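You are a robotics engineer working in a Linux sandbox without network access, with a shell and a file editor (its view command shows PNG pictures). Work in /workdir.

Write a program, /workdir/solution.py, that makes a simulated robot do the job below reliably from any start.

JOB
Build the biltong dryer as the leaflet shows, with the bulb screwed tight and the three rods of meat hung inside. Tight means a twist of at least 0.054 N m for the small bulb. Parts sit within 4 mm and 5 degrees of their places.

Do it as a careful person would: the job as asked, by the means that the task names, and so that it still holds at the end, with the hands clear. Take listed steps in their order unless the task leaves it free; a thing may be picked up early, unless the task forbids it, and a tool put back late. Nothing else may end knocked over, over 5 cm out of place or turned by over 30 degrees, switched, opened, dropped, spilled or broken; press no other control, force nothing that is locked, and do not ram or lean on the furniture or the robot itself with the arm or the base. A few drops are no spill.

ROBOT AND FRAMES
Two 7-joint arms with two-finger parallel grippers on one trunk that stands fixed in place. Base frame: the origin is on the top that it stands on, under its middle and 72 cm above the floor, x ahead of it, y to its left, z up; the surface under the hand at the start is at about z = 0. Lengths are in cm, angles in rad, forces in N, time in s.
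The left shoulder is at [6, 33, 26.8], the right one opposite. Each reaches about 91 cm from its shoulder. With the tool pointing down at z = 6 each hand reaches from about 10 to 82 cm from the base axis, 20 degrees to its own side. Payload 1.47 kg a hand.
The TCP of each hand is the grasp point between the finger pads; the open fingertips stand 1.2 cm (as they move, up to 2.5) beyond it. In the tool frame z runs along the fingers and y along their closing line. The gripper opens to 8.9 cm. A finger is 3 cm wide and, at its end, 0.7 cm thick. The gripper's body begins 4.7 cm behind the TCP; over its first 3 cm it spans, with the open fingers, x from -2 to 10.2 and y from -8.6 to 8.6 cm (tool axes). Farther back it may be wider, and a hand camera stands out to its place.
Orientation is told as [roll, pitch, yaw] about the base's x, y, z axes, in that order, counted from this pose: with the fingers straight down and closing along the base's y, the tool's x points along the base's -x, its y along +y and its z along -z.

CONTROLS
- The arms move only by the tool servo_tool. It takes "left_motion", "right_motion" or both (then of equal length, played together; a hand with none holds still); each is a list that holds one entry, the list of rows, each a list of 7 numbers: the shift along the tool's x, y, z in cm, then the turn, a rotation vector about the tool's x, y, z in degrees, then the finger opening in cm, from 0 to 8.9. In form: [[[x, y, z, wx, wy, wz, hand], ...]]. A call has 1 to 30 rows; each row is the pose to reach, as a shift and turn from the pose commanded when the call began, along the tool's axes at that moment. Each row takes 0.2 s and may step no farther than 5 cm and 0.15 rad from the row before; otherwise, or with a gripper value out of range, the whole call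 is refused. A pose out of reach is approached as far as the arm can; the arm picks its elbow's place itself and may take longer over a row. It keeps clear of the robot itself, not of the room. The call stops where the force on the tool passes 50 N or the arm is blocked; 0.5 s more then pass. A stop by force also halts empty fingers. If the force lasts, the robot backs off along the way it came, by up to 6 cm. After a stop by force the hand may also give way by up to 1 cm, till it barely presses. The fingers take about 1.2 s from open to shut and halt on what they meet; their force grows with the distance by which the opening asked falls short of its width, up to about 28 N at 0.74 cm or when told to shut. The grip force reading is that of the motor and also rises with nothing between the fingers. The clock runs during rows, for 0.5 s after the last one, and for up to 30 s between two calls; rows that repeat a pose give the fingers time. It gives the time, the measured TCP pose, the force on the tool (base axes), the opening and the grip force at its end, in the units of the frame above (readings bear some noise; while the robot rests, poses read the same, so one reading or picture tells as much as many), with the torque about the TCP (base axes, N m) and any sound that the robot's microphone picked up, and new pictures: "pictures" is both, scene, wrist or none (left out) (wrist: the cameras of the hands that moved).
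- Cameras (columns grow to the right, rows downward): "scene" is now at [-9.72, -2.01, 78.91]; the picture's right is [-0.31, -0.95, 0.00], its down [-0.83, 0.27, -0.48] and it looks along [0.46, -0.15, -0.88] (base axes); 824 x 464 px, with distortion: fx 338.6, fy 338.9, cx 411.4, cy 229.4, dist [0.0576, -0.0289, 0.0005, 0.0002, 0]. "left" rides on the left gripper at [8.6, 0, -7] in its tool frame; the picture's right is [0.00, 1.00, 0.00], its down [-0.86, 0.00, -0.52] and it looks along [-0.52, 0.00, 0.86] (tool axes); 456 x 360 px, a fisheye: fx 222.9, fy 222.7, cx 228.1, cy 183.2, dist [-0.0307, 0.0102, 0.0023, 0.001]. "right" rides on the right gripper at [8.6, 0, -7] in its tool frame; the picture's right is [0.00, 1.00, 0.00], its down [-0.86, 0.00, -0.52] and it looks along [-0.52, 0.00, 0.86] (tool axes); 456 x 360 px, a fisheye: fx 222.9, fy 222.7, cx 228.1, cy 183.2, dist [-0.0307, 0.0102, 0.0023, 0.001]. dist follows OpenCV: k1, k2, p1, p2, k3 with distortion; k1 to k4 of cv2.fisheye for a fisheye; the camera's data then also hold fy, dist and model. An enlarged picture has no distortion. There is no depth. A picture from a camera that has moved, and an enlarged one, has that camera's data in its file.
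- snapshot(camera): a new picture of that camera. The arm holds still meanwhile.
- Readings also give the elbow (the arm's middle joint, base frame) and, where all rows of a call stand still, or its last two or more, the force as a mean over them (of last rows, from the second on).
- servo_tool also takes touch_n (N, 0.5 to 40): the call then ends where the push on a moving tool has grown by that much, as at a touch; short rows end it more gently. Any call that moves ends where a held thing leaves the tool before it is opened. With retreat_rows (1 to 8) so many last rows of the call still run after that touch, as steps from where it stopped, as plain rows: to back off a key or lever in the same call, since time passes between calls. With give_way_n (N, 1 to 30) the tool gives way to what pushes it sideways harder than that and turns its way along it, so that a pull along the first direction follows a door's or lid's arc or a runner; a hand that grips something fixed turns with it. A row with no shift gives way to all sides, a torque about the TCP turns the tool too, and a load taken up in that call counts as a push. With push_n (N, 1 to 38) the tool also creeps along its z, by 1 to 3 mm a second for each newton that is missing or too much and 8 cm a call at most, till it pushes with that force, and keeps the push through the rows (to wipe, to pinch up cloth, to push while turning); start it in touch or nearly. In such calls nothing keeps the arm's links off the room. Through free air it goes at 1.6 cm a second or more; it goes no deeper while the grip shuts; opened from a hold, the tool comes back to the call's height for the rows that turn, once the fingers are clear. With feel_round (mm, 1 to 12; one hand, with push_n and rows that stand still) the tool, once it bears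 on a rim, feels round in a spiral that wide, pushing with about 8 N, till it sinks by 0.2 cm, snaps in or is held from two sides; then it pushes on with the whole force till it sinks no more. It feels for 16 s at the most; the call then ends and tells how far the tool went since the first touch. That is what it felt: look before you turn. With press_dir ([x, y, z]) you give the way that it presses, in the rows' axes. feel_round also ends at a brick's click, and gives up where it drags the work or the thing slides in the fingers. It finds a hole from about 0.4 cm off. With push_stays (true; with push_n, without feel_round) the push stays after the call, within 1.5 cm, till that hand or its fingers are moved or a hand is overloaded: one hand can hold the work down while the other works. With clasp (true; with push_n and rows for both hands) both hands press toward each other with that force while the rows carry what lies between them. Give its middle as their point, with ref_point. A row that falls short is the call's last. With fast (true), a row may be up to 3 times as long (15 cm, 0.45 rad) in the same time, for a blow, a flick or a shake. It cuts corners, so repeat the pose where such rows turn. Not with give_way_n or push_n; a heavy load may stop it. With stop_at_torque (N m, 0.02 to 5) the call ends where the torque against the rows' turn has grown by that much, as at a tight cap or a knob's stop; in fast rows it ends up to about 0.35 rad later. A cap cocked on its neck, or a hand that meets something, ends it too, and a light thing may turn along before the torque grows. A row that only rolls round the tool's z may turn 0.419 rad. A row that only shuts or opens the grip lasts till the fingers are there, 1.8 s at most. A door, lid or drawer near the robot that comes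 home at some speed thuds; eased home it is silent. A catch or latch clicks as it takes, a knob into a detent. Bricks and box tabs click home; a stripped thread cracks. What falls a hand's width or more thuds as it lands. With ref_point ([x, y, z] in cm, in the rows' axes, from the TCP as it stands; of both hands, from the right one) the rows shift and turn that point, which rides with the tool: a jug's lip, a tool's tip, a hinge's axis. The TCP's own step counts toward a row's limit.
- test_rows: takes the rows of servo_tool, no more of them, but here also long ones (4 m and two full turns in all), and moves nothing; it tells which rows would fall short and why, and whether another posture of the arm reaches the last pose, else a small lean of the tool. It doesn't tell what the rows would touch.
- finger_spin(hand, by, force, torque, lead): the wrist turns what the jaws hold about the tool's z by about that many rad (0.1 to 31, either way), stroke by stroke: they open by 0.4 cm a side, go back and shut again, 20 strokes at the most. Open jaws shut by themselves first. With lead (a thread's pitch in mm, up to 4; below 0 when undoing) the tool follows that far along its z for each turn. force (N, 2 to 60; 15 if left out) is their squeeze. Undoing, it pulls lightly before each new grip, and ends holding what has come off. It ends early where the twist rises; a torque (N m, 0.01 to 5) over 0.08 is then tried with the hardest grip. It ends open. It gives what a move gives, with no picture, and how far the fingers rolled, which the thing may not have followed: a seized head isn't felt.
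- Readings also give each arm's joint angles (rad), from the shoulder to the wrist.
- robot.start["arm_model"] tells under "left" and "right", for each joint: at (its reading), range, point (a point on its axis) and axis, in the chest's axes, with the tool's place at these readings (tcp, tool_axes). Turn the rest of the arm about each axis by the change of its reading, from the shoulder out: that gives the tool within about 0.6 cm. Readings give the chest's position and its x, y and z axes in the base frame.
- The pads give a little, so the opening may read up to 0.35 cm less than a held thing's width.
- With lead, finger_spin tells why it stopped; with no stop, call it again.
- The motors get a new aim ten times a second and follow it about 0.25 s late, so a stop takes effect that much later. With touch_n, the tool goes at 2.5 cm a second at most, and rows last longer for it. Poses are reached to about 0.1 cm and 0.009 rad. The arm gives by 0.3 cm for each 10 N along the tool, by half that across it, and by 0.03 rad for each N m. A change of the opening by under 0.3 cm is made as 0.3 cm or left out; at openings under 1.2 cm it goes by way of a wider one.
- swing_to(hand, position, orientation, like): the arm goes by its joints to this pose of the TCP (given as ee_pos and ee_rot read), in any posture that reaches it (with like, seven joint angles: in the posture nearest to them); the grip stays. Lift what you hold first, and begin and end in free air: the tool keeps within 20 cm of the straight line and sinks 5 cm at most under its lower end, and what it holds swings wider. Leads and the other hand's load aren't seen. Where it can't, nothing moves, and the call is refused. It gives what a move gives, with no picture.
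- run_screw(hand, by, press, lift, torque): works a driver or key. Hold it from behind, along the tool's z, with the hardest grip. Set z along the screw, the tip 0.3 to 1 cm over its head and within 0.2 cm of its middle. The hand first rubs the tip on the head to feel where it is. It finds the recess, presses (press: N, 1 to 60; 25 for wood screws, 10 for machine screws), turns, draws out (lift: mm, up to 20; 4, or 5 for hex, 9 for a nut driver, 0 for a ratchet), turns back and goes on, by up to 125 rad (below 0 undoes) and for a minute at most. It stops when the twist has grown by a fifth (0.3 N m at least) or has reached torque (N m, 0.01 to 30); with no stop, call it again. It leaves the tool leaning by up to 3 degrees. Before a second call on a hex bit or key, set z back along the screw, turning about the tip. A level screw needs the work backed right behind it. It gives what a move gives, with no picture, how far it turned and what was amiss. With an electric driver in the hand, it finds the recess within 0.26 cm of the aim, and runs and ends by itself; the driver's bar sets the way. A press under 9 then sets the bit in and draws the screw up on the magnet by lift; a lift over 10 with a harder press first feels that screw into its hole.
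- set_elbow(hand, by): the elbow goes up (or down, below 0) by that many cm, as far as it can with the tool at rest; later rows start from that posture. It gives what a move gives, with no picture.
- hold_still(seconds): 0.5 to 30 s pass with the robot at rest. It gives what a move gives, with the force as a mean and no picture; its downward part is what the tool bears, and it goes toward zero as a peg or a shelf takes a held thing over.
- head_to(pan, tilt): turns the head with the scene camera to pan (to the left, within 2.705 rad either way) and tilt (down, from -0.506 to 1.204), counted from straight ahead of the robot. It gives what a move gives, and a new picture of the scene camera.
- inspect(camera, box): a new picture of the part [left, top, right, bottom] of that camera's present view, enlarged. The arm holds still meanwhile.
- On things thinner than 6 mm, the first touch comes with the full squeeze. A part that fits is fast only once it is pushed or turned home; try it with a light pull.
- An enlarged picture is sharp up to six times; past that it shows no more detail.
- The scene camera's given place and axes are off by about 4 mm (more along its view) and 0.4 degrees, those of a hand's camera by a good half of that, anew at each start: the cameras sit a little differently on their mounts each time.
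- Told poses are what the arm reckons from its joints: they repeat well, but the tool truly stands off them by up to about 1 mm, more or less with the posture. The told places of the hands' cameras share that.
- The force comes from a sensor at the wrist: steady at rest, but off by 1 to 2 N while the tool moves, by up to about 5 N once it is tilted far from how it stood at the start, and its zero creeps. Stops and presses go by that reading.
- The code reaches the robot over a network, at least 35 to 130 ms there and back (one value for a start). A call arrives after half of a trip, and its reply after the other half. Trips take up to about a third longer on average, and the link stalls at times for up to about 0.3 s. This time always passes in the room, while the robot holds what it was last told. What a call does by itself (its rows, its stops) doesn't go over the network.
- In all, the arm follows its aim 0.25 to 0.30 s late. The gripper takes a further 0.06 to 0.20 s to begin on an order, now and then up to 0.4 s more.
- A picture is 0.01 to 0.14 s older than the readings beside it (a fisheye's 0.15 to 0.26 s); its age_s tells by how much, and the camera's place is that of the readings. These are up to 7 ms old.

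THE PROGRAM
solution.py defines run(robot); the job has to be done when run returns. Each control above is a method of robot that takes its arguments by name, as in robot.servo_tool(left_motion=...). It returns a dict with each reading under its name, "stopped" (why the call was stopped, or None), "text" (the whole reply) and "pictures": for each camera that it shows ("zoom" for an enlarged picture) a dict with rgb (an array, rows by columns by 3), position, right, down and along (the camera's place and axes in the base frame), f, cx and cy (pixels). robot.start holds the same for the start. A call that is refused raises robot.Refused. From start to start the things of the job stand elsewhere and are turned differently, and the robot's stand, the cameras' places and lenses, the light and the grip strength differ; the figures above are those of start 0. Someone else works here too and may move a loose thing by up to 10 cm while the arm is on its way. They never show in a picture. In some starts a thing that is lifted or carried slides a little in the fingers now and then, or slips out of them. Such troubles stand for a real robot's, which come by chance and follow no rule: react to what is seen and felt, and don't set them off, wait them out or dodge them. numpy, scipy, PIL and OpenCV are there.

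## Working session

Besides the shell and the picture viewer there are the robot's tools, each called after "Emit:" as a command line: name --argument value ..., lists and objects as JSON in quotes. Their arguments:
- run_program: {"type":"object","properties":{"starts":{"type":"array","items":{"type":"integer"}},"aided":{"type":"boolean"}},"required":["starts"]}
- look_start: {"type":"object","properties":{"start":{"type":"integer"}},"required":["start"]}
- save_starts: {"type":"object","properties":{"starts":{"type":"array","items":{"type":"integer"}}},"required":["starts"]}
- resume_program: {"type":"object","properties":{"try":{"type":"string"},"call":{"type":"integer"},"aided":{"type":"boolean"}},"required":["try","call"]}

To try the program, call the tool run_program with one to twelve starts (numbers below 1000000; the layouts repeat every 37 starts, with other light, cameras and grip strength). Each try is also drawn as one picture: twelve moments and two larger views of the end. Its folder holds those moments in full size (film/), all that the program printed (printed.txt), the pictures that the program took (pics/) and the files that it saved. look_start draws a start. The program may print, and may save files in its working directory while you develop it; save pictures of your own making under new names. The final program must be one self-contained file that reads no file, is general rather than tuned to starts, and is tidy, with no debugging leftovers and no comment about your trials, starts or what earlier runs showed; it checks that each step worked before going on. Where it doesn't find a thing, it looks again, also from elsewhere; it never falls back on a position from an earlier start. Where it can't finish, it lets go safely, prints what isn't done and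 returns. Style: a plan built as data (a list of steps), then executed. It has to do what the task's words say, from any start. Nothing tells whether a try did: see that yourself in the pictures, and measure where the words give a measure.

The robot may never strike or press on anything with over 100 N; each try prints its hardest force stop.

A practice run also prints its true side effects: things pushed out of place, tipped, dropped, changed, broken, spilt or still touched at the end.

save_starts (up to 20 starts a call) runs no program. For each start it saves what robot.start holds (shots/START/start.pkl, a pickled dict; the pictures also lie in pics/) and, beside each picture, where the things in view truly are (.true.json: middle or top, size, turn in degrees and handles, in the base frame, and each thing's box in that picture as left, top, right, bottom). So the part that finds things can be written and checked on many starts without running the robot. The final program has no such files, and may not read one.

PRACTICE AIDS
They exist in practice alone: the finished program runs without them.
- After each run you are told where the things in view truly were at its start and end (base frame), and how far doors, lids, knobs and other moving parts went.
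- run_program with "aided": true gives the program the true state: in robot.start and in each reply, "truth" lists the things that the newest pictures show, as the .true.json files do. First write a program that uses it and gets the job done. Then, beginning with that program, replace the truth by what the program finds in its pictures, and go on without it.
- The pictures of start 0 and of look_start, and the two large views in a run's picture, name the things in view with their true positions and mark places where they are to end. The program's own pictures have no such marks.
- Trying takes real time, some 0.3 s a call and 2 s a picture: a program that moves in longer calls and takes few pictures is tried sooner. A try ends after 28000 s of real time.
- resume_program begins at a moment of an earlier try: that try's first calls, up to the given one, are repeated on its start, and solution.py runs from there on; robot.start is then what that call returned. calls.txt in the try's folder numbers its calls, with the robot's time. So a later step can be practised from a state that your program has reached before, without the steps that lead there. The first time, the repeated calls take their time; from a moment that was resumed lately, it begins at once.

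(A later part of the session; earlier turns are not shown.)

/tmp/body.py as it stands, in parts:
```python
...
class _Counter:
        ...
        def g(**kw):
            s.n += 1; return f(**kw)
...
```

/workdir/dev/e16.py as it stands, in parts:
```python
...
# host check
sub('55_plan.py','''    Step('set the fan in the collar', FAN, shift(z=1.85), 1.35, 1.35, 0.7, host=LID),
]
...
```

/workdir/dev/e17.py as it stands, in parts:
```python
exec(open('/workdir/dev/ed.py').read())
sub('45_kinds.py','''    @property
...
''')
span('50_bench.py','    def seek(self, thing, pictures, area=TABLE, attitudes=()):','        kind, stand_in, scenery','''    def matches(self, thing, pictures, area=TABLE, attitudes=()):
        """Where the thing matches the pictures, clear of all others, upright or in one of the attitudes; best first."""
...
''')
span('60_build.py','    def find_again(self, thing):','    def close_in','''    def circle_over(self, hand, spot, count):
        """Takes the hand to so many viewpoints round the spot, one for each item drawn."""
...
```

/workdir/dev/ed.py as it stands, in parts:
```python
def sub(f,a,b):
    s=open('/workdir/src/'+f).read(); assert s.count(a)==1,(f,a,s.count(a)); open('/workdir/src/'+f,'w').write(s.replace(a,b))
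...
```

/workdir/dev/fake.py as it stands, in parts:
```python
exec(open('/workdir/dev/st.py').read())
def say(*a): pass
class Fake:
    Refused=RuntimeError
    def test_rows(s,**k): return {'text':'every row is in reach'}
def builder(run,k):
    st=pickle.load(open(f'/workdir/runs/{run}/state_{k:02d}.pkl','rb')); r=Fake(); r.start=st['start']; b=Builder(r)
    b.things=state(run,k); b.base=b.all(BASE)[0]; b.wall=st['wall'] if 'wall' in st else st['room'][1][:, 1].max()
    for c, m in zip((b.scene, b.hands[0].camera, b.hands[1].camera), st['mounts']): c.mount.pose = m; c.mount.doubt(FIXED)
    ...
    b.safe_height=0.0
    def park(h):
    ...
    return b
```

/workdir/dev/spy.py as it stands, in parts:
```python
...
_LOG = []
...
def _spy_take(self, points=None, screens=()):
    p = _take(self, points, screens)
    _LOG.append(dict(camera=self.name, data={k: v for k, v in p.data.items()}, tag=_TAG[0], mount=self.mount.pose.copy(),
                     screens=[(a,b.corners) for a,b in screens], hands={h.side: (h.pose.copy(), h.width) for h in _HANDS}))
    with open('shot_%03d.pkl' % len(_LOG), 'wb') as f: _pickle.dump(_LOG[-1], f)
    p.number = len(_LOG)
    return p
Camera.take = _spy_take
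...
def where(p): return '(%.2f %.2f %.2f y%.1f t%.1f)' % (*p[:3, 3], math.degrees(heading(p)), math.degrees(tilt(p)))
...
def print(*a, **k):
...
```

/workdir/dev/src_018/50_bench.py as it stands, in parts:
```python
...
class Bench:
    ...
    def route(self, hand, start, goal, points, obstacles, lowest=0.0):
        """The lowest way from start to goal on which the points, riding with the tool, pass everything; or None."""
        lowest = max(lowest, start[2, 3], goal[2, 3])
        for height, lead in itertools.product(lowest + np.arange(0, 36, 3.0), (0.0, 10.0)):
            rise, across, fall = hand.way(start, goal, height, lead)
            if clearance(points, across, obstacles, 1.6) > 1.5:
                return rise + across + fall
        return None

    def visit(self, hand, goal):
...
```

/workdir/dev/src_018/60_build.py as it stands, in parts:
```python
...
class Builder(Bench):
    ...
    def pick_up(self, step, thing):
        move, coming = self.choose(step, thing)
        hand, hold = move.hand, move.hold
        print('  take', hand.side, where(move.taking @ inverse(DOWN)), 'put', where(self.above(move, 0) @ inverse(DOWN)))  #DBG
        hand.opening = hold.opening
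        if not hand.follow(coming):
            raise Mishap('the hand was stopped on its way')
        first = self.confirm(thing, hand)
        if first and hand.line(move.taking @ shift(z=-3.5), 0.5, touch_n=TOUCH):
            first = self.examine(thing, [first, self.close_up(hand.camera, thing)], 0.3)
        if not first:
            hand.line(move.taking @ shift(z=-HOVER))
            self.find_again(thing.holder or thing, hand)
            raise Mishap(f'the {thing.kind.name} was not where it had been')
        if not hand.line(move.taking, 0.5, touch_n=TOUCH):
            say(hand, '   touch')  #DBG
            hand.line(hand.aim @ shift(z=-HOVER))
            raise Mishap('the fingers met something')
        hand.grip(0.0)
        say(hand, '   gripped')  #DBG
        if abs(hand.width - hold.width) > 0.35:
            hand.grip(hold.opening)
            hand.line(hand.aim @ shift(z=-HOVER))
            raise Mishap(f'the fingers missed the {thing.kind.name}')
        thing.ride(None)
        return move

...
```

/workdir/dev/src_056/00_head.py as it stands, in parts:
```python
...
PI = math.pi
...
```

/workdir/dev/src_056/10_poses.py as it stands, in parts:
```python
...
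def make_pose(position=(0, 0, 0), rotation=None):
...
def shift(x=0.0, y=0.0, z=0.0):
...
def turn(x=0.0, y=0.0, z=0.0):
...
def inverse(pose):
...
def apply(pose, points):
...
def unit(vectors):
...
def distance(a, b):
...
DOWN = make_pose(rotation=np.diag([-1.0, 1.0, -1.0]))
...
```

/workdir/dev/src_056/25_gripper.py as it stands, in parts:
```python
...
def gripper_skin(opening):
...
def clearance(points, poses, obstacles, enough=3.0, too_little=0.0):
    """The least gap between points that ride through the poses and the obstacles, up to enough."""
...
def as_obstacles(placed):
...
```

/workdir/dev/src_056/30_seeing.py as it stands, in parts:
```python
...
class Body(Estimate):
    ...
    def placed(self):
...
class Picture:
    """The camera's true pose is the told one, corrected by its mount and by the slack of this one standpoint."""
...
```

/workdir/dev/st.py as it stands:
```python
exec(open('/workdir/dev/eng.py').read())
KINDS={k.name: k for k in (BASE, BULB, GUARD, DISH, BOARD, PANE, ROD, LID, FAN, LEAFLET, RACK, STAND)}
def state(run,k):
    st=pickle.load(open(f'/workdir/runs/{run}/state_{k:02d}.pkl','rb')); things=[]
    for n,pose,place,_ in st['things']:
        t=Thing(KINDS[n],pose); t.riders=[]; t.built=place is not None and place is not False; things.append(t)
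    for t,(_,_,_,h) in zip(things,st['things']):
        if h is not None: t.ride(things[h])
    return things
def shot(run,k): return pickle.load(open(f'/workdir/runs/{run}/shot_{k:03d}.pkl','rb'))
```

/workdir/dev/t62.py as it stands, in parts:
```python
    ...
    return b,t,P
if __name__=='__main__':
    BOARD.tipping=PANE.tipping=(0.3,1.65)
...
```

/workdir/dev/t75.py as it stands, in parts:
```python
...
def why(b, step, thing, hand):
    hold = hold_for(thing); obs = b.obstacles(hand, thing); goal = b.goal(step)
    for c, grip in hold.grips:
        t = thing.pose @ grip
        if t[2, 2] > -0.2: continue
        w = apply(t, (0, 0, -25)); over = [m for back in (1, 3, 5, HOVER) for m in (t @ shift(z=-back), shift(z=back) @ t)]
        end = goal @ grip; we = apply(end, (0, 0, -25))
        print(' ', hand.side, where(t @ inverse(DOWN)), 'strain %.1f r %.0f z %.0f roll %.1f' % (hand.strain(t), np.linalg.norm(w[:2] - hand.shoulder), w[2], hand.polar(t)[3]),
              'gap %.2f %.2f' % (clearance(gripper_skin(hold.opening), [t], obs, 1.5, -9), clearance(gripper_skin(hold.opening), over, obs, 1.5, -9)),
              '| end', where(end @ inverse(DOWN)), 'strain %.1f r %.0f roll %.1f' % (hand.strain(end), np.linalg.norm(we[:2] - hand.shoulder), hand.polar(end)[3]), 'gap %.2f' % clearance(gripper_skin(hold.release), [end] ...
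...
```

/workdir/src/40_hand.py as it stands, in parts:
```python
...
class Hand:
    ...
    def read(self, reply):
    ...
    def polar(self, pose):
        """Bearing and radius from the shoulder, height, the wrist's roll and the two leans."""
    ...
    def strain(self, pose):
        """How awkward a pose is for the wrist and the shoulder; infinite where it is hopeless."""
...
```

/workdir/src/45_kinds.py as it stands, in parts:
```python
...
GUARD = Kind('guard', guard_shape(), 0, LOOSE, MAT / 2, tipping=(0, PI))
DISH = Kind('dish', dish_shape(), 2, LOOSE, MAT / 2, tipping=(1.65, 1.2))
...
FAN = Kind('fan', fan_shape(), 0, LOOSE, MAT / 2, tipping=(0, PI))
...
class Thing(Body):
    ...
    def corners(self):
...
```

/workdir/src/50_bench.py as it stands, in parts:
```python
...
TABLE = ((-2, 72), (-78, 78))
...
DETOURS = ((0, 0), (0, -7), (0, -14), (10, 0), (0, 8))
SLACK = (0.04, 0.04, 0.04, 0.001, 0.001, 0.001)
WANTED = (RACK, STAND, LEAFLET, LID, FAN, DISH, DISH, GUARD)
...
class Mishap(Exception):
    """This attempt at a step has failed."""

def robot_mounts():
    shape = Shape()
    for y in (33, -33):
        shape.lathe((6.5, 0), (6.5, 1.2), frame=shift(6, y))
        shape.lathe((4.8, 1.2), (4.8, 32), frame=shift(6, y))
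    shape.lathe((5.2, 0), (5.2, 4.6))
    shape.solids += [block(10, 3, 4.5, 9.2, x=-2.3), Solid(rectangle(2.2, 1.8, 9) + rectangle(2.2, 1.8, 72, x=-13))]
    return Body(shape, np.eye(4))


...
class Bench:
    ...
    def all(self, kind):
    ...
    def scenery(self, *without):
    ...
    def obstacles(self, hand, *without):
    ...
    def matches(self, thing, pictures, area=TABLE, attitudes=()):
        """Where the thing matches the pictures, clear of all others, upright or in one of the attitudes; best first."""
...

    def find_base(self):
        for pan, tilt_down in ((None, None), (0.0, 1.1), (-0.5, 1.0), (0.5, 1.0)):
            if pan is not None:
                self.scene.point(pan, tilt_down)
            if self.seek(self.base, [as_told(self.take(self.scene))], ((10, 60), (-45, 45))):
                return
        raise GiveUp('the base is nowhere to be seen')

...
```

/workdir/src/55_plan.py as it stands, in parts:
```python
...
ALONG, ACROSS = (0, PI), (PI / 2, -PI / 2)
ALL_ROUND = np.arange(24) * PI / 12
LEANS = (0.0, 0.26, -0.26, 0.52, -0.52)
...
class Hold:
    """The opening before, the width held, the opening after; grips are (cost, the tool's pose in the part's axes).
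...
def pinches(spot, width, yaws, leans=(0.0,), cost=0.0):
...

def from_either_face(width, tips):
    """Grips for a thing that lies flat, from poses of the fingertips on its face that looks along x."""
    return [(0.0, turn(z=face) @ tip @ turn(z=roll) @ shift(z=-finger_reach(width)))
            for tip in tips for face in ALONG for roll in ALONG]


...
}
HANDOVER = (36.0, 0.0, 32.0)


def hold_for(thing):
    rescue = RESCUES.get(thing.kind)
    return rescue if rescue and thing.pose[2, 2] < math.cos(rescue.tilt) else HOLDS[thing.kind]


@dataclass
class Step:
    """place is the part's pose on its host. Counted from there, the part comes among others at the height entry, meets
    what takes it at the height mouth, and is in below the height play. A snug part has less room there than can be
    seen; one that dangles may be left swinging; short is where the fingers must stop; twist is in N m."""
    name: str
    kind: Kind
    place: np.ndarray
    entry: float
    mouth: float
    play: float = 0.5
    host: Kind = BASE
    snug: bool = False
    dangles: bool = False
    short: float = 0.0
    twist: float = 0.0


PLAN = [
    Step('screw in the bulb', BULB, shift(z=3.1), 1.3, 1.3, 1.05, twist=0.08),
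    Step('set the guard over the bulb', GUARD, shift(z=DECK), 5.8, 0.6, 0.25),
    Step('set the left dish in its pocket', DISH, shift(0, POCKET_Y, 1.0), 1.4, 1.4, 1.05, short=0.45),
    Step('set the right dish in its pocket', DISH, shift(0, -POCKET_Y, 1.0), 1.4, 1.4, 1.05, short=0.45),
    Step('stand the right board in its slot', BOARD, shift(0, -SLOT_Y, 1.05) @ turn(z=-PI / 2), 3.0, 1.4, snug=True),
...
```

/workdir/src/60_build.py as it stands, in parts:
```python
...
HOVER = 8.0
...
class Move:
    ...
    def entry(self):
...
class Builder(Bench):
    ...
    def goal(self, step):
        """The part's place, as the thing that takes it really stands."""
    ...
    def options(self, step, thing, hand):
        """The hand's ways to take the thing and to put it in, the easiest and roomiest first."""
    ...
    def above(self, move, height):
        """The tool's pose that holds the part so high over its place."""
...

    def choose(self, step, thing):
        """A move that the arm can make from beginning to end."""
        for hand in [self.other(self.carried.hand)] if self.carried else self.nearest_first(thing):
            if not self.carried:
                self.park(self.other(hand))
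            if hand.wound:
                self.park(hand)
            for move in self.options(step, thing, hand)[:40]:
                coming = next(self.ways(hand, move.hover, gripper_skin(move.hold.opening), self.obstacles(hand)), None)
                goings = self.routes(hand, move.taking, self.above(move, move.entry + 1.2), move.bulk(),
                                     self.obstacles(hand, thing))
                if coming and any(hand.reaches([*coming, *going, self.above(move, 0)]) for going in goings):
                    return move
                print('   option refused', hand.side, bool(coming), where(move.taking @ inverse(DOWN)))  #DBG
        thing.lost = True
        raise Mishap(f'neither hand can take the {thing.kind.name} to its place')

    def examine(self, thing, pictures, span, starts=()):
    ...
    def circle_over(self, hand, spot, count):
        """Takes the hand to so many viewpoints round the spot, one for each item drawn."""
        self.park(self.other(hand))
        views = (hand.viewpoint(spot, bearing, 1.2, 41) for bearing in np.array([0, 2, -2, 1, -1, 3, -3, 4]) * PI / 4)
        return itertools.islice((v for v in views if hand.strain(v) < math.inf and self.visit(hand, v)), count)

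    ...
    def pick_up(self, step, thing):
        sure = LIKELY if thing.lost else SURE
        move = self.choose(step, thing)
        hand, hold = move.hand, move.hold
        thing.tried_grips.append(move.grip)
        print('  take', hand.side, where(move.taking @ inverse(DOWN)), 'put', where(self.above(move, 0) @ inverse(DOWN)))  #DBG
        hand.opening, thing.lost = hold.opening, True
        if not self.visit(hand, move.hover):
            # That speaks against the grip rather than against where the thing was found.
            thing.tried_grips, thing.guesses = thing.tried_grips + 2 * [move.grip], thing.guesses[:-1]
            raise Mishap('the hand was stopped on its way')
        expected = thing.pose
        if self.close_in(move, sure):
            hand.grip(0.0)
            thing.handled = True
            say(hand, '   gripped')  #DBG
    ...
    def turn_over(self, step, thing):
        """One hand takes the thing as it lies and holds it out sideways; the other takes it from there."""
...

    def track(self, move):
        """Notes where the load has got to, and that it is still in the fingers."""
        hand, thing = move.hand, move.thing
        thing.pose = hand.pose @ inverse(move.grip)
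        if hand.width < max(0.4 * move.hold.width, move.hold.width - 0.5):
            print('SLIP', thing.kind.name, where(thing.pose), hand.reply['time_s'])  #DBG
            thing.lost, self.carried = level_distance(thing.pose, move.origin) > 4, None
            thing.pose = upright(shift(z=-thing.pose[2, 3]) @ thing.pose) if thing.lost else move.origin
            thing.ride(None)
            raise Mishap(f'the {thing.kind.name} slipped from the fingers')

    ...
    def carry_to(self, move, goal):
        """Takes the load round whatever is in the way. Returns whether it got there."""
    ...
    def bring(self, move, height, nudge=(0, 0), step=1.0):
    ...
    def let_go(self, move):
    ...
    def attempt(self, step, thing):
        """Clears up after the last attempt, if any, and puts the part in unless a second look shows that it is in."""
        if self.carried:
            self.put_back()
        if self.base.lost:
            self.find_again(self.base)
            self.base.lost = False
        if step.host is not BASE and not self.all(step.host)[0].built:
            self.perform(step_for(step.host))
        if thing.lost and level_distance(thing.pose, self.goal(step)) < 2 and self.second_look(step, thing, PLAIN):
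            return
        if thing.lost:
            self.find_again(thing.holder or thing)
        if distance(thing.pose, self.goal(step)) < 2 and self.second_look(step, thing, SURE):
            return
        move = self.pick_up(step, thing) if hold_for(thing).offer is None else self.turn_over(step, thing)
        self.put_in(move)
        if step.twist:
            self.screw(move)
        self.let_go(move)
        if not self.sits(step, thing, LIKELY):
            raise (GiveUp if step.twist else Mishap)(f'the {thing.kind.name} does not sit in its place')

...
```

```bash
cd /workdir && sed -n '1,/^def search/p' src/30_seeing.py
```

```text
# ---------------------------------------------------------------- fitting shapes to pictures

NEAR = (0.12, 0.08, 0.05, 0.03, 0.0, 0.0)
WIDE = (0.6, 0.45, 0.3, 0.2) + NEAR
FIXED = (0,) * 6
HOP = (0.3, 0.3, 0.4, 0.08, 0.08, 0.04)
PERFECT = 0.85


class Estimate:
    """A pose that a fit may adjust. Spread is its doubt along and about its own axes; 0 holds an axis fixed."""

    def __init__(self, pose, spread=FIXED):
        self.pose = pose
        self.doubt(spread)

    def doubt(self, spread):
        self.prior, self.spread = self.pose, np.array(spread, float)


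class Body(Estimate):
    def __init__(self, shape, pose, spread=FIXED):
        super().__init__(pose, spread)
        self.shape = shape

    def placed(self):
        return [(self.pose, solid) for solid in self.shape.solids]


class Picture:
    """The camera's true pose is the told one, corrected by its mount and by the slack of this one standpoint."""

    def __init__(self, data, mount, slack=None, screens=()):
        self.data, self.mount, self.screens = data, mount, list(screens)
        self.slack = slack or Estimate(np.eye(4))
        axes = Rotation.from_matrix(np.array([data['right'], data['down'], data['along']]).T).as_matrix()
        self.told = make_pose(data['position'], axes)
        self.rgb = np.asarray(data['rgb'], np.float32)
        self.smoothed = {}

    @property
    def pose(self):
        return self.told @ self.mount.pose @ self.slack.pose

    def pixels(self, local):
        """Pixels of points in the camera's axes."""
        data, depth = self.data, np.maximum(local[..., 2], 1e-3)
        x, y = local[..., 0] / depth, local[..., 1] / depth
        if data.get('model') == 'fisheye':
            radius = np.maximum(np.hypot(x, y), 1e-9)
            angle = np.arctan(radius)
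            scale = angle * np.polyval(np.r_[data['dist'][::-1], 1], angle ** 2) / radius
            x, y = x * scale, y * scale
        elif data.get('model') == 'radial':
            k1, k2, p1, p2, k3 = data['dist']
            square = np.minimum(x * x + y * y, 2.5)
            scale = np.polyval([k3, k2, k1, 1], square)
            x, y = (x * scale + 2 * p1 * x * y + p2 * (square + 2 * x * x),
                    y * scale + 2 * p2 * x * y + p1 * (square + 2 * y * y))
        columns, rows = data['f'] * x + data['cx'], data.get('fy', data['f']) * y + data['cy']
        return np.stack([columns, rows], axis=-1) - PIXEL_ORIGIN

    def project(self, points):
        return self.pixels(apply(inverse(self.pose), points))

    def within(self, pixels, margin=3):
        rows, columns = self.rgb.shape[:2]
        inside = ((pixels > margin) & (pixels < (columns - margin, rows - margin))).all(axis=-1)
        if self.data.get('model') == 'fisheye':
            inside &= np.linalg.norm(pixels - (self.data['cx'], self.data['cy']), axis=-1) < 0.49 * columns
        return inside

    def shows(self, points, solids=()):
        eye = self.pose[:3, 3]
        seen, rays = self.within(self.project(points)), unit(points - eye)
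        for pose, solid in itertools.chain(self.screens, solids):
            middle = apply(pose, solid.middle) - eye
            near = np.flatnonzero(seen & ((rays @ middle) ** 2 > middle @ middle - solid.radius ** 2))
            if len(near) and not solid.glass:
                back = inverse(pose)
                seen[near] = ~solid.hides(apply(back, points[near]), apply(back, eye))
        return seen

    def sample(self, pixels, blur=0.6):
        blur = round(blur * 2) / 2
        if blur not in self.smoothed:
            self.smoothed[blur] = cv2.GaussianBlur(self.rgb, (0, 0), blur)
        grid = pixels.reshape(len(pixels), -1, 2).astype(np.float32)
        values = cv2.remap(self.smoothed[blur], grid, None, cv2.INTER_LINEAR, borderMode=cv2.BORDER_REPLICATE)
        return values.reshape(*pixels.shape[:-1], 3)


class Trace:
    """The edge pieces of one body in one picture, and how they move across themselves with the poses."""

    def __init__(self, body, picture, solids):
        self.body, self.picture = body, picture
        to_camera = inverse(picture.pose) @ body.pose
        middles, halves = body.shape.edges(inverse(to_camera)[:3, 3])
        span = picture.project(apply(body.pose, middles + halves)) - picture.project(apply(body.pose, middles - halves))
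        keep = picture.shows(apply(body.pose, middles), solids) & (np.linalg.norm(span, axis=1) > 1.2)
        self.points, self.span = middles[keep], span[keep]
        local = apply(to_camera, self.points)
        self.pixels = picture.pixels(local)
        self.normal = unit(self.span[:, ::-1] * (1, -1))
        slope = np.stack([((picture.pixels(local + step) - self.pixels) * self.normal).sum(axis=1)
                          for step in np.eye(3) * 1e-3], axis=1) / 1e-3
        own = slope @ to_camera[:3, :3]
        self.by_body = np.hstack([own, np.cross(self.points, own)])
        self.by_camera = -np.hstack([slope, np.cross(local, slope)])
        self.scale = np.linalg.norm(slope, axis=1)
        self.noise = np.hypot(0.35, 0.025 * self.scale)

    def profiles(self, reach, step):
        """Offsets across the pieces (px) and the picture's edge strength there, from 0 to 1."""
        count = math.ceil(reach / step) + 2
        offsets = np.arange(-count, count + 1) * step
        along = np.linspace(-0.4, 0.4, 7)[None, None, :, None] * self.span[:, None, None, :]
        across = offsets[None, :, None, None] * self.normal[:, None, None, :]
        colour = self.picture.sample(self.pixels[:, None, None, :] + across + along, max(0.6, 0.7 * step)).mean(axis=2)
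        change = np.linalg.norm(colour[:, 2:] - colour[:, :-2], axis=2) / (2 * step) * max(1.0, step)
        change *= 160 / (colour[:, 1:-1].mean(axis=2) + 60)
        return offsets[1:-1], change ** 2 / (change ** 2 + FAINT_EDGE ** 2) * (0.75 + 0.25 * change / (change + 25))

    def match(self, reach):
        """For each piece the offset (px) of the likeliest edge within about reach cm, and its strength."""
        width = np.maximum(reach * self.scale, 2 * self.noise)
        step = max(0.5, float(np.median(width)) / 8)
        offsets, strength = self.profiles(2 * float(np.percentile(width, 80)), step)
        before, at, after = strength[:, :-2], strength[:, 1:-1], strength[:, 2:]
        peak = (at >= before) & (at > after)
        place = offsets[1:-1] + step * 0.5 * (before - after) / np.minimum(before - 2 * at + after, -1e-9)
        best = np.argmax(peak * at * np.exp(-0.5 * (np.where(peak, place, 0) / width[:, None]) ** 2), axis=1)
        rows = np.arange(len(best))
        return np.where(peak, place, 0)[rows, best], (peak * at)[rows, best], width


def traces(bodies, pictures, scenery=()):
    solids = [entry for body in (*bodies, *scenery) for entry in body.placed()]
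    found = [Trace(body, picture, solids) for body in bodies for picture in pictures]
    return [trace for trace in found if len(trace.points)]


def adjust(bodies, pictures, scenery=(), reaches=NEAR):
    """Moves every free estimate so that the bodies' edges lie on the pictures' edges."""
    free = {id(e): e for e in (*bodies, *(p.mount for p in pictures), *(p.slack for p in pictures)) if e.spread.any()}
    column = {key: 6 * k for k, key in enumerate(free)}
    if not free:
        return
    stiffness = np.concatenate([1 / np.maximum(e.spread, 1e-6) ** 2 for e in free.values()])
    for reach in reaches:
        equations = []
        for trace in traces(bodies, pictures, scenery):
            slope = np.zeros((len(trace.points), len(stiffness)))
            for estimate, part in ((trace.body, trace.by_body), (trace.picture.mount, trace.by_camera),
                                   (trace.picture.slack, trace.by_camera)):
                if id(estimate) in column:
                    slope[:, column[id(estimate)]:column[id(estimate)] + 6] = part
            equations.append((slope, *trace.match(reach), trace.noise))
        if not equations:
            return
        slope, offset, strength, width, noise = map(np.concatenate, zip(*equations))
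        pull = np.concatenate([difference(e.pose, e.prior) for e in free.values()])
        change = np.zeros(len(stiffness))
        for tight in (1.0, 0.7, 0.5, 0.5):
            miss = (offset - slope @ change) / np.maximum(width * tight, noise)
            weight = strength / (1 + miss ** 2 / 2) ** 2 / (2 * noise) ** 2
            change = np.linalg.solve(slope.T @ (slope * weight[:, None]) + np.diag(stiffness),
                                     slope.T @ (weight * offset) + stiffness * pull)
        for key, estimate in free.items():
            estimate.pose = nudged(estimate.pose, change[column[key]:column[key] + 6])


def support(body, pictures, scenery=()):
    """The share of the body's edge pieces in view that lie on an edge, and their number."""
    hits = []
    for trace in traces([body], pictures, scenery):
        offset, strength, _ = trace.match(0.0)
        hits += list((np.abs(offset) < 1.6 * trace.noise) & (strength > 0.35))
    return (float(np.mean(hits)) if hits else 0.0), len(hits)


def likely_changes(found, spans, count):
    """The changes within the spans that put most pieces on edges, best first."""
    steps = 11 if np.count_nonzero(spans) > 2 else 16
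    axes = [np.linspace(-span, span, 2 * steps + 1) if span else [0.0] for span in spans]
    grid = np.stack(np.meshgrid(*axes, indexing='ij'), axis=-1)
    score = np.zeros(grid.shape[:-1])
    for trace in found:
        slope = trace.by_body
        travel = np.abs(slope) @ spans
        step = max(0.7, float(np.median(travel)) / steps / 3)
        offsets, strength = trace.profiles(min(float(travel.max()), 60 * step), step)
        strength = ndimage.uniform_filter1d(ndimage.maximum_filter1d(strength, 3, axis=1), 3, axis=1)
        moved = grid.astype(np.float32) @ slope.T.astype(np.float32)
        index = np.clip(np.rint((moved - offsets[0]) / step), 0, len(offsets) - 1)
        score += strength[np.arange(len(slope)), index.astype(int)].sum(axis=-1)
    peaks = np.flatnonzero(score == ndimage.maximum_filter(score, 3))
    return grid.reshape(-1, 6)[peaks[np.argsort(-score.ravel()[peaks])[:count]]]


def locate(body, pictures, spans, scenery=(), tries=3, hops=16):
    """Searches round the body's pose, up to the spans along its own axes, and fits it. From the best fit it hops
    about at random, so as not to stay on the wrong one of two edges that run close together. Returns the support."""
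    spans, start, dice = np.array(spans, float), body.pose, np.random.default_rng(0)

    def fit(pose, reaches):
        body.pose = pose
        adjust([body], pictures, scenery, reaches)
        share, pieces = support(body, pictures, scenery)
        share *= pieces / (pieces + 12)
        moved = np.abs(difference(start, body.pose))[spans > 0] / spans[spans > 0]
        return share - 0.04 * min(1.0, np.linalg.norm(moved)), share, body.pose

    found = traces([body], pictures, scenery)
    changes = likely_changes(found, spans, tries) if found else []
    best = max((fit(nudged(start, change), NEAR) for change in (np.zeros(6), *changes)), key=lambda result: result[0])
    for _ in range(hops):
        if best[1] < PERFECT:
            result = fit(nudged(best[2], dice.normal(size=6) * np.minimum(body.spread, HOP)), WIDE[2:])
            best = result if result[0] > best[0] + 0.015 else best
    _, share, body.pose = best
    return share


class TopView:
    """The pictures laid on the level z: their colours, and their edges as strength and twice the direction."""

    def __init__(self, pictures, solids, xs, ys, z):
        points = np.stack(np.broadcast_arrays(xs[:, None], ys[None, :], z), axis=-1)
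        self.layers, self.views, edges = [], np.full(points.shape[:2], 0.5), 0j
        for picture in pictures:
            rays = picture.pose[:3, 3] - points
            seen = unit(rays)[..., 2] > 0.55
            seen[seen] = picture.shows(points[seen], solids)
            if seen.any():
                per_cell = picture.data['f'] * (xs[1] - xs[0]) / np.median(np.linalg.norm(rays[seen], axis=1))
                colour = picture.sample(picture.project(points), max(0.6, 0.4 * per_cell))
                along_x, along_y = np.gradient(colour, axis=(0, 1))
                change = ((along_y - 1j * along_x) ** 2).sum(axis=2) * (160 / (colour.mean(axis=2) + 60)) ** 2
                edges = edges + seen * change / (np.abs(change) + CLEAR_EDGE ** 2)
                self.layers.append((seen, (colour[..., 2] - colour[..., 0]) / (colour[..., 2] + colour[..., 0] + 10)))
                self.views += seen
        self.edges = (edges / self.views).astype(np.complex64)

    def tinted(self, tint):
        inside = sum(seen * np.clip(0.5 + np.minimum(cool - tint[0], tint[1] - cool) / 0.06, 0, 1)
                     for seen, cool in self.layers)
        return (inside / self.views).astype(np.float32)


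def search(shape, pictures, scenery, area, floor, turns, attitudes=()):
```

```bash
cd /workdir && cat > dev/t76.py <<'EOF'
import resource, time
exec(open('dev/fake.py').read())
run = '063_start76'
b = builder(run, 1); g = b.all(GUARD)[0]; g.handled = True
def rss(tag): print(tag, resource.getrusage(resource.RUSAGE_SELF).ru_maxrss // 1024, 'MB', '%.1f s' % time.process_time())
rss('start')
shots = [shot(run, k) for k in range(51, 82)]
print([(s['camera'], s['data'].get('model')) for s in shots])
cams = {c.name: c for c in (b.scene, b.hands[0].camera, b.hands[1].camera)}
pics = [Picture(s['data'], cams[s['camera']].mount) for s in shots if s['data'].get('model') in ('fisheye', 'radial')]
print(len(pics)); rss('pics')
m = b.matches(g, pics, TABLE, ()); rss('matches')
print(sum(len(p.smoothed) for p in pics), sum(v.nbytes for p in pics for v in p.smoothed.values()) >> 20)
EOF
python3 dev/t76.py | cut -c1-300; dmesg 2>/dev/null | tail -5; for s in 68 70 75 76 96 105 110 111 115 116 139 25; do echo "$s $(stat -c '%y' runs/063_start$s/shot_001.pkl | cut -c12-19) $(stat -c '%y' runs/063_start$s/log.txt | cut -c12-19)"; done
```

```text
start 96 MB 0.6 s
[('left', 'fisheye'), ('scene', 'radial'), ('left', 'fisheye'), ('left', 'fisheye'), ('left', 'fisheye'), ('scene', 'radial'), ('left', None), ('left', None), ('scene', None), ('left', None), ('left', 'fisheye'), ('left', 'fisheye'), ('left', 'fisheye'), ('left', None), ('left', 'fisheye'), ('left',
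21
pics 160 MB 0.6 s
   cand guard 0.11 0.30 (-1.50 31.62 0.39 y-0.0 t2.8)
   cand guard 0.10 0.43 (57.38 22.53 0.01 y-0.0 t1.4)
matches 360 MB 11.4 s
21 46
68 15:47:47 16:23:28
70 15:47:50 16:20:27
75 15:48:20 16:26:51
76 15:47:50 16:04:39
96 15:47:16 16:32:39
105 15:47:45 16:28:33
110 15:48:24 16:20:55
111 15:47:16 16:17:10
115 15:48:23 16:22:20
116 15:47:16 16:16:51
139 15:48:17 16:18:44
25 15:47:15 16:17:35
```

```bash
cd /workdir && cat > dev/t77.py <<'EOF'
exec(open('dev/fake.py').read())
def lying(bottom, top):
    z = unit(np.subtract(top, bottom)); y = unit(np.cross((0, 0, 1), z)); return make_pose(bottom, np.column_stack([np.cross(y, z), y, z]))
def why(b, step, thing, hand):
    hold = hold_for(thing); obs = b.obstacles(hand, thing)
    for c, grip in hold.grips:
        t = thing.pose @ grip
        if t[2, 2] > -0.6: continue
        w = apply(t, (0, 0, -25)); over = [m for back in (1, 3, 5, HOVER) for m in (t @ shift(z=-back), shift(z=back) @ t)]
        print(' ', hand.side, where(t @ inverse(DOWN)), 'strain %.1f r %.0f z %.0f roll %.1f' % (hand.strain(t), np.linalg.norm(w[:2] - hand.shoulder), w[2], hand.polar(t)[3]),
              'gap %.2f %.2f' % (clearance(gripper_skin(hold.opening), [t], obs, 1.5, -9), clearance(gripper_skin(hold.opening), over, obs, 1.5, -9)))
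if __name__ == '__main__':
    b = builder('063_start76', 1); g = b.all(GUARD)[0]; g.handled = True
    g.pose = lying((56.96, 25.10, 2.64), (58.25, 18.54, 2.5)); why(b, PLAN[1], g, b.hands[0]); print(len(b.options(PLAN[1], g, b.hands[0])))
EOF
python3 dev/t77.py | head -24; grep -n "def guard_shape" -A16 src/27_kit.py; grep -n "def fan_shape" -A14 src/27_kit.py; grep -n "def dish_shape" -A16 src/27_kit.py; cat src/10_poses.py | sed -n 1,98p
```

```text
  left (58.05 19.54 3.31 y-78.9 t45.4) strain 0.0 r 64 z 21 roll 5.2 gap -2.39 -3.91
  left (57.97 19.97 3.48 y-78.9 t31.0) strain 0.0 r 60 z 25 roll 5.2 gap -1.69 -1.79
  left (57.85 19.50 3.28 y-72.9 t47.3) strain 0.0 r 60 z 20 roll 5.3 gap -4.18 -4.92
  left (57.73 19.92 3.45 y-75.0 t34.2) strain 0.0 r 56 z 24 roll 5.2 gap -3.58 -3.91
  left (57.67 19.47 3.20 y-66.7 t52.7) strain 0.2 r 57 z 18 roll 5.4 gap -5.74 -6.01
  left (57.50 19.88 3.36 y-71.0 t42.2) strain 0.1 r 51 z 22 roll 5.3 gap -4.78 -4.61
  left (57.31 19.84 3.21 y-66.7 t52.9) strain 0.2 r 48 z 18 roll 5.4 gap -5.29 -5.54
  left (58.63 20.10 3.21 y89.0 t52.9) strain 0.8 r 74 z 18 roll 1.8 gap -1.49 -0.89
  left (58.44 19.62 3.20 y89.0 t52.7) strain 0.4 r 71 z 18 roll 1.8 gap -0.99 -0.39
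  left (58.44 20.06 3.36 y93.3 t42.2) strain 0.2 r 70 z 22 roll 1.9 gap -0.82 -0.07
  left (58.25 19.58 3.28 y95.1 t47.3) strain 0.0 r 67 z 20 roll 1.9 gap -0.67 -1.70
  left (58.21 20.01 3.45 y97.3 t34.2) strain 0.0 r 65 z 24 roll 1.9 gap 0.08 -0.56
  left (58.05 19.54 3.31 y101.1 t45.4) strain 0.0 r 64 z 21 roll 2.0 gap -2.39 -3.91
  left (57.97 19.97 3.48 y101.1 t31.0) strain 0.0 r 60 z 25 roll 2.0 gap -1.69 -1.79
  left (57.85 19.50 3.28 y107.1 t47.3) strain 0.0 r 60 z 20 roll 2.1 gap -4.15 -4.86
  left (57.73 19.92 3.45 y105.0 t34.2) strain 0.0 r 56 z 24 roll 2.1 gap -3.60 -3.91
  left (57.67 19.47 3.20 y113.3 t52.7) strain 0.0 r 57 z 18 roll 2.2 gap -5.74 -6.04
  left (57.50 19.88 3.36 y109.0 t42.2) strain 0.0 r 51 z 22 roll 2.2 gap -4.67 -4.81
  left (57.31 19.84 3.21 y113.3 t52.9) strain 0.0 r 48 z 18 roll 2.2 gap -5.08 -5.56
  left (58.63 20.10 3.21 y-91.0 t52.9) strain 0.8 r 74 z 18 roll 4.9 gap -1.49 -0.89
  left (58.44 19.62 3.20 y-91.0 t52.7) strain 0.4 r 71 z 18 roll 4.9 gap -0.99 -0.38
  left (58.44 20.06 3.36 y-86.7 t42.2) strain 0.2 r 70 z 22 roll 5.0 gap -0.82 -0.07
  left (58.25 19.58 3.28 y-84.9 t47.3) strain 0.0 r 67 z 20 roll 5.1 gap -0.64 -1.70
  left (58.21 20.01 3.45 y-82.7 t34.2) strain 0.0 r 65 z 24 roll 5.1 gap 0.08 -0.56
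37:def guard_shape():
38-    shape = Shape(0.7)
39-    shape.lathe((2.57, 0), (2.57, 6.1), (2.28, 6.6))
40-    for radius, z, facing in ((2.57, 0, DOWNWARD), (2.4, 0, DOWNWARD), (2.57, 0.1, SIDEWAYS), (2.57, 1.2, SIDEWAYS),
41-                              (2.57, 5.62, SIDEWAYS), (2.28, 6.6, None)):
42-        shape.ring(radius, z, facing)
43-    shape.paint(GREY, circle(1.0, 2.0, 3) + circle(1.2, 3.5, 4) + circle(1.2, 5.0, 4))
44-    return shape
45-
46-
47-def dish_shape():
48-    shape = Shape(0.8)
49-    shape.loop(rectangle(4.3, 2.6, 0, corner=0.6), (-1, -0.3))
50-    shape.loop(rectangle(4.5, 2.8, 0.4, corner=0.78), SIDEWAYS)
51-    shape.loop(rectangle(4.5, 2.8, 2.6, corner=0.78))
52-    shape.loop(rectangle(4.3, 2.6, 2.6, corner=0.58))
53-    shape.paint(GREY, rectangle(3.5, 1.8, 2.6) + rectangle(1.2, 1.8, 2.6))
127:def fan_shape():
128-    shape = Shape(0.7)
129-    shape.lathe((2.15, 0), (2.15, 1.35))
130-    shape.lathe((2.79, 1.35), (2.79, 2.85), (2.6, 3.0))
131-    for radius, z, facing in ((2.15, 0, SIDEWAYS), (2.15, 0, DOWNWARD), (2.79, 1.35, SIDEWAYS), (2.79, 1.35, DOWNWARD),
132-                              (2.79, 2.82, AWAY)):
133-        shape.ring(radius, z, facing)
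134-    for radius in (2.42, 1.83, 1.4, 0.96, 0.57):
135-        shape.ring(radius, 3.0)
136-    shape.paint((-0.1, 0.15), circle(1.5, 3.0, 6))
137-    return shape
138-
139-
140-def rack_shape():
141-    shape = Shape(1.5)
47:def dish_shape():
48-    shape = Shape(0.8)
49-    shape.loop(rectangle(4.3, 2.6, 0, corner=0.6), (-1, -0.3))
50-    shape.loop(rectangle(4.5, 2.8, 0.4, corner=0.78), SIDEWAYS)
51-    shape.loop(rectangle(4.5, 2.8, 2.6, corner=0.78))
52-    shape.loop(rectangle(4.3, 2.6, 2.6, corner=0.58))
53-    shape.paint(GREY, rectangle(3.5, 1.8, 2.6) + rectangle(1.2, 1.8, 2.6))
54-    shape.solids = [block(4.3, 2.6, 0, 0.2), block(4.3, 2.6, 0.2, 2.6, glass=True)]
55-    for side in (-1, 1):
56-        shape.solids += [block(4.2, 0.1, 0, 2.6, y=side * 2.7), block(0.1, 2.5, 0, 2.6, x=side * 4.4)]
57-    return shape
58-
59-
60-def board_shape():
61-    """Its grooves face -x."""
62-    shape, top, seat = Shape(0.7), BOARD_TOP, BOARD_TOP - NOTCH_DEPTH
63-    for side in (-1, 1):
# ---------------------------------------------------------------- poses

def make_pose(position=(0, 0, 0), rotation=None):
    pose = np.eye(4)
    pose[:3, 3] = position
    if rotation is not None:
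        pose[:3, :3] = rotation
    return pose


def shift(x=0.0, y=0.0, z=0.0):
    return make_pose((x, y, z))


def turn(x=0.0, y=0.0, z=0.0):
    return make_pose(rotation=Rotation.from_rotvec((x, y, z)).as_matrix())


def inverse(pose):
    return np.linalg.inv(pose)


def apply(pose, points):
    return np.asarray(points, float) @ pose[:3, :3].T + pose[:3, 3]


def rotvec(pose):
    return Rotation.from_matrix(pose[:3, :3]).as_rotvec()


def nudged(pose, change):
    """The pose shifted by change[:3] and turned by change[3:], in its own axes."""
    return pose @ shift(*change[:3]) @ turn(*change[3:])


def difference(start, end):
    """The change that nudges start into end."""
    relative = inverse(start) @ end
    return np.r_[relative[:3, 3], rotvec(relative)]


def heading(pose):
    return math.atan2(pose[1, 0] - pose[0, 1], pose[0, 0] + pose[1, 1])


def tipped(pose):
    return pose[2, 2] < math.cos(0.1)


def upright(pose):
    return shift(*pose[:3, 3]) @ turn(z=heading(pose))


def wrap(angle):
    return (angle + PI) % (2 * PI) - PI


def unit(vectors):
    vectors = np.asarray(vectors, float)
    return vectors / np.maximum(np.linalg.norm(vectors, axis=-1, keepdims=True), 1e-9)


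def distance(a, b):
    return float(np.linalg.norm(a[:3, 3] - b[:3, 3]))


def level_distance(a, b):
    return float(np.linalg.norm(a[:2, 3] - b[:2, 3]))


def separation(a, b, lever):
    """How far two poses are apart, a turn counting as at the end of that lever."""
    return float(np.linalg.norm(difference(a, b) * np.repeat((1, lever), 3)))


def least_turned(poses, other):
    return min(poses, key=lambda pose: np.linalg.norm(difference(pose, other)[3:]))


def alignment(a, b):
    """The cosine between the z axes of two poses."""
    return float(a[:3, 2] @ b[:3, 2])


DOWN = make_pose(rotation=np.diag([-1.0, 1.0, -1.0]))


def tool_pose(position, yaw=0.0, lean=0.0):
    """Fingers down, turned by yaw, then leant about the closing line (above 0 the camera's side rises)."""
    return shift(*position) @ turn(z=yaw) @ turn(y=lean) @ DOWN


def straight(start, end, step):
    """Poses along the straight way from start to end, at most step cm apart."""
    change = difference(start, end)
    count = max(1, math.ceil(max(np.linalg.norm(change[:3]) / step, np.linalg.norm(change[3:]) / ROW_TURN)))
    return [nudged(start, change * (k + 1) / count) for k in range(count)]
```

```bash
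cd /workdir && cp -r src dev/src_063 && cat > dev/e19.py <<'EOF'
exec(open('/workdir/dev/ed.py').read())
sub('55_plan.py', '''def from_either_face(width, tips):''', '''def from_the_side(height, yaws, grips):
    """The grips, laid on their side at that height and turned by each yaw about the thing's axis."""
    return [(cost, shift(z=height) @ turn(z=yaw) @ turn(x=PI / 2) @ grip) for yaw in yaws for cost, grip in grips]


def from_either_face(width, tips):''')
sub('55_plan.py', '''HANDOVER = (36.0, 0.0, 32.0)
''', '''HANDOVER = (36.0, 0.0, 32.0)
# These only serve to move a thing that lies on its side.
SIDE_HOLDS = {
    GUARD: Hold(7.2, 5.05, 6.5, from_the_side(3.3, ALL_ROUND, pinches((0, 0, -1.3), 5.05, ACROSS, LEANS))),
    DISH: Hold(4.6, 2.6, 4.2, from_the_side(1.3, ALONG, pinches((0, 0, 0.6), 2.6, ALONG, LEANS))),
    FAN: Hold(5.0, 3.0, 4.6, from_the_side(1.5, ALL_ROUND, pinches((0, 0, 0.0), 3.0, ALONG, LEANS))),
}
''')
sub('55_plan.py', '''    seen; one that dangles may be left swinging; short is where the fingers must stop; twist is in N m."""''',
 '''    seen; one that dangles may be left swinging; short is where the fingers must stop; twist is in N m. A hold is
    given only where it is not the usual one."""''')
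sub('55_plan.py', '''    twist: float = 0.0
''', '''    twist: float = 0.0
    hold: Hold = None
''')
sub('50_bench.py', '''def robot_mounts():''', '''class OutOfReach(Mishap):
    """As the part lies, no hand can take it to where it is wanted."""


def robot_mounts():''')
sub('50_bench.py', '''    def find_base(self):''', '''    def clearings(self, thing):
        """Poses on the bare table by the base, turned this way and that, in which the thing would lie as it does."""
        others = as_obstacles([entry for body in self.scenery(thing) for entry in body.placed()])
        lying = shift(*-(thing.pose @ thing.kind.middle)[:2, 3], -thing.corners[:, 2].min()) @ thing.pose
        spots = [shift(*self.base.pose[:2, 3] + offset) for offset in itertools.product((-16, -8, 0), range(0, 41, 5))]
        rooms = [(clearance(thing.shape.skin, [spot @ lying], others, 7.0), spot) for spot in spots]
        rooms.sort(key=lambda entry: 0.02 * distance(entry[1], thing.pose) - entry[0])
        return [spot @ turn(z=yaw) @ lying for room, spot in rooms[:4] if room > 3 for yaw in QUARTERS]

    def find_base(self):''')
sub('50_bench.py', '''SLACK = (0.04,''', '''QUARTERS = np.array([0, 2, -2, 1, -1, 3, -3, 4]) * PI / 4
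SLACK = (0.04,''')
sub('60_build.py', "for bearing in np.array([0, 2, -2, 1, -1, 3, -3, 4]) * PI / 4)", "for bearing in QUARTERS)")
sub('60_build.py', '''        hold = hold_for(thing)
        goal, obstacles''', '''        hold = step.hold or hold_for(thing)
        goal, obstacles''')
sub('60_build.py', '''    def choose(self, step, thing):
        """A move that the arm can make from beginning to end."""''', '''    def choose(self, step, thing, most=40):
        """A move that an arm can make from beginning to end, if there is one among so many of its options."""''')
sub('60_build.py', "self.options(step, thing, hand)[:40]:", "self.options(step, thing, hand)[:most]:")
sub('60_build.py', '''        thing.lost = True
        raise Mishap(f'neither hand can take the {thing.kind.name} to its place')
''', '''        return None
''')
sub('60_build.py', '''        move = self.choose(step, thing)
        hand, hold = move.hand, move.hold
        thing.tried_grips.append(move.grip)
''', '''        move, thing.lost = self.choose(step, thing), True
        if not move:
            raise OutOfReach(f'neither hand can take the {thing.kind.name} to its place')
        hand, hold = move.hand, move.hold
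        thing.tried_grips.append(move.grip)
''')
sub('60_build.py', "        hand.opening, thing.lost = hold.opening, True\n", "        hand.opening = hold.opening\n")
sub('60_build.py', '''    def track(self, move):''', '''    def ways_aside(self, step, thing):
        """Steps that would set the thing down in the open, turned so that it can be taken to its place from there."""
        lying = thing.pose
        for pose in self.clearings(thing):
            thing.pose = pose
            takeable = hold_for(thing).offer is not None or self.choose(step, thing, 2)
            thing.pose = lying
            if takeable:
                hold = SIDE_HOLDS[thing.kind] if abs(lying[2, 2]) < 0.5 else None
                yield Step('set it aside', thing.kind, inverse(self.base.pose) @ pose, 1.0, 0.0, hold=hold)

    def move_aside(self, step, thing):
        asides = itertools.islice(self.ways_aside(step, thing), 6)
        aside = next((aside for aside in asides if self.choose(aside, thing, 6)), None)
        print('   aside', aside and where(self.goal(aside)))  #DBG
        if aside:
            move = self.pick_up(aside, thing)
            if not self.carry_to(move, self.above(move, move.entry + 1.2)):
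                raise Mishap('the way to the open table was blocked')
            self.bring(move, -0.5, step=0.25)
            self.let_go(move)
            thing.lost = True

    def fetch(self, step, thing):
        """Gets the part into a hand, held so that it can be put in. A small one that is out of reach is moved."""
        try:
            return self.pick_up(step, thing) if hold_for(thing).offer is None else self.turn_over(step, thing)
        except OutOfReach:
            if thing.kind in SIDE_HOLDS and not self.carried:
                self.move_aside(step, thing)
            raise

    def track(self, move):''')
sub('60_build.py', "        move = self.pick_up(step, thing) if hold_for(thing).offer is None else self.turn_over(step, thing)\n        self.put_in", "        move = self.fetch(step, thing)\n        self.put_in")
sub('30_seeing.py', '''                self.layers.append((seen, (colour[..., 2] - colour[..., 0]) / (colour[..., 2] + colour[..., 0] + 10)))
''', '''                cool = (colour[..., 2] - colour[..., 0]) / (colour[..., 2] + colour[..., 0] + 10)
                self.layers.append((seen, cool[seen]))
''')
sub('30_seeing.py', '''        inside = sum(seen * np.clip(0.5 + np.minimum(cool - tint[0], tint[1] - cool) / 0.06, 0, 1)
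                     for seen, cool in self.layers)
''', '''        inside = np.zeros(self.views.shape)
        for seen, cool in self.layers:
            inside[seen] += np.clip(0.5 + np.minimum(cool - tint[0], tint[1] - cool) / 0.06, 0, 1)
''')
EOF
python3 dev/e19.py && sed -i 's/QUARTERS/COMPASS/g' src/*.py && python3 - <<'EOF'
s=open('/workdir/dev/spy.py').read()
s=s.replace("""    p.number = len(_LOG)
""","""    p.number = len(_LOG); _LOG[-1] = None
""")
open('/workdir/dev/spy.py','w').write(s)
EOF
dev/final.sh; python3 dev/t76.py | cut -c1-100 | tail -5
cat > dev/t78.py <<'EOF'
import time
__name__ = 'x'
exec(open('dev/t77.py').read())
for run, bottom, top in (('063_start76', (56.96, 25.10, 2.64), (58.25, 18.54, 2.5)), ('063_start96', (8.39, 21.28, 2.69), (14.05, 24.68, 2.6))):
    b = builder(run, 1); g = b.all(GUARD)[0]; g.handled = True; g.pose = lying(bottom, top); t0 = time.time()
    print([where(p) for p in b.clearings(g)[::8]], where(b.base.pose))
    for aside in itertools.islice(b.ways_aside(PLAN[1], g), 6):
        m = b.choose(aside, g, 6)
        print(where(b.goal(aside)), m and (m.hand.side, where(m.taking @ inverse(DOWN)), where(b.above(m, 0) @ inverse(DOWN))), '%.1f' % (time.time() - t0))
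EOF
python3 dev/t78.py
```

```text
 2022 11515 96686 solution.py
0
pics 160 MB 0.6 s
   cand guard 0.11 0.30 (-1.50 31.62 0.39 y-0.0 t2.8)
   cand guard 0.10 0.43 (57.38 22.53 0.01 y-0.0 t1.4)
matches 319 MB 11.4 s
21 46
['(9.63 14.95 2.70 y-78.9 t91.2)'] (26.27 -8.29 0.03 y-0.5 t0.1)
(9.63 14.95 2.70 y-78.9 t91.2) ('left', '(57.60 21.84 3.53 y101.1 t1.2)', '(10.27 11.69 3.58 y101.1 t1.2)') 1.0
(7.03 11.07 2.70 y11.1 t91.2) ('left', '(57.60 21.84 3.53 y-78.9 t1.2)', '(10.34 11.47 3.55 y11.0 t15.0)') 2.5
(13.51 12.35 2.70 y-168.9 t91.2) ('left', '(57.60 21.84 3.53 y-78.9 t1.2)', '(10.30 11.46 3.55 y-168.7 t15.0)') 3.9
(7.53 13.55 2.70 y-33.9 t91.2) ('left', '(57.60 21.84 3.53 y-78.9 t1.2)', '(10.29 11.70 3.58 y-33.9 t1.2)') 5.4
(8.43 8.97 2.70 y56.1 t91.2) ('left', '(57.93 21.90 3.80 y103.3 t20.2)', '(10.29 11.73 3.90 y-123.9 t13.7)') 6.3
(13.01 9.87 2.70 y146.1 t91.2) ('left', '(57.60 21.84 3.53 y-78.9 t1.2)', '(10.25 11.72 3.58 y146.1 t1.2)') 7.6
['(12.39 -10.19 2.65 y31.0 t90.8)', '(12.39 -15.19 2.65 y31.0 t90.8)', '(12.39 19.81 2.65 y31.0 t90.8)', '(12.39 14.81 2.65 y31.0 t90.8)'] (31.22 -13.49 0.06 y-0.2 t0.1)
(12.39 -10.19 2.65 y31.0 t90.8) ('left', '(11.40 22.70 3.88 y28.9 t20.5)', '(15.23 -8.48 3.88 y31.0 t14.1)') 0.8
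(16.92 -11.32 2.65 y121.0 t90.8) ('left', '(11.40 22.70 3.88 y28.9 t20.5)', '(15.21 -8.48 3.88 y121.0 t14.1)') 1.2
(13.52 -5.66 2.65 y-59.0 t90.8) ('left', '(11.40 22.70 3.88 y-151.1 t20.5)', '(15.23 -8.51 3.88 y121.0 t14.1)') 1.8
(14.42 -11.69 2.65 y76.0 t90.8) ('left', '(11.40 22.70 3.88 y28.9 t20.5)', '(15.22 -8.48 3.88 y76.0 t14.1)') 2.5
(12.02 -7.69 2.65 y-14.0 t90.8) ('left', '(11.40 22.70 3.88 y-151.1 t20.5)', '(15.24 -8.50 3.88 y166.0 t14.1)') 3.1
(18.42 -9.29 2.65 y166.0 t90.8) ('left', '(11.40 22.70 3.88 y28.9 t20.5)', '(15.20 -8.49 3.88 y166.0 t14.1)') 3.5
```

```bash
cd /workdir && python3 - <<'EOF'
exec(open('dev/ed.py').read())
sub('50_bench.py', "in rooms[:4] if room > 3 for", "in rooms[:5] if room > 2 for")
EOF
cat dev/body_lost.py | head -30; cat dev/lost.sh; grep -n "28[0-9]\.[0-9] s" runs/063_start96/calls.txt | head -12;  grep -n "28[0-9]\.[0-9] s" runs/063_start76/calls.txt | head -22
```

```text
def run(robot):
    now = robot.start; robot = _Counter(robot)
    b = _load(robot, '/workdir/runs/' + STATE + '/state_%02d.pkl' % FIRST)
    step = PLAN[FIRST]; thing = next(t for t in b.all(step.kind) if not t.built)
    for h in b.hands: h.read(now); h.aim = h.pose; h.opening = 0.0 if h.width < 1 else OPEN
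    thing.ride(None); thing.home = thing.pose; thing.lost = thing.handled = True; thing.pose = shift(*LOST[:2], 0) @ turn(z=math.radians(LOST[2]))
    for k in range(FIRST, LAST):
        print('== step', k, PLAN[k].name, 'calls', robot.n); _TAG[0] = str(k)
        try: b.perform(PLAN[k])
        except GiveUp as e: print('GIVE UP', k, e); break
    b.stand_back()
#!/bin/bash
# lost.sh RUN FIRST LAST x y yaw : resume right after a slip
cd /workdir; (python3 -c "s=open('dev/body.py').read()%($2,$3,'$1');print(s[:s.index('def run(robot)')]);print('LOST=($4,$5,$6)')"; cat dev/body_lost.py) | dev/y.sh
110:110 280.5 s test_rows
111:111 280.6 s test_rows
112:112 280.6 s test_rows
113:113 284.6 s servo_tool
114:114 284.6 s inspect
115:115 284.7 s inspect
116:116 289.5 s servo_tool
117:117 289.6 s snapshot
118:118 289.6 s snapshot
119:119 289.7 s test_rows
108:108 280.4 s servo_tool
109:109 282.7 s test_rows
110:110 282.9 s test_rows
111:111 282.9 s test_rows
112:112 287.3 s servo_tool
113:113 288.2 s set_elbow
114:114 288.3 s inspect
115:115 288.4 s inspect
```

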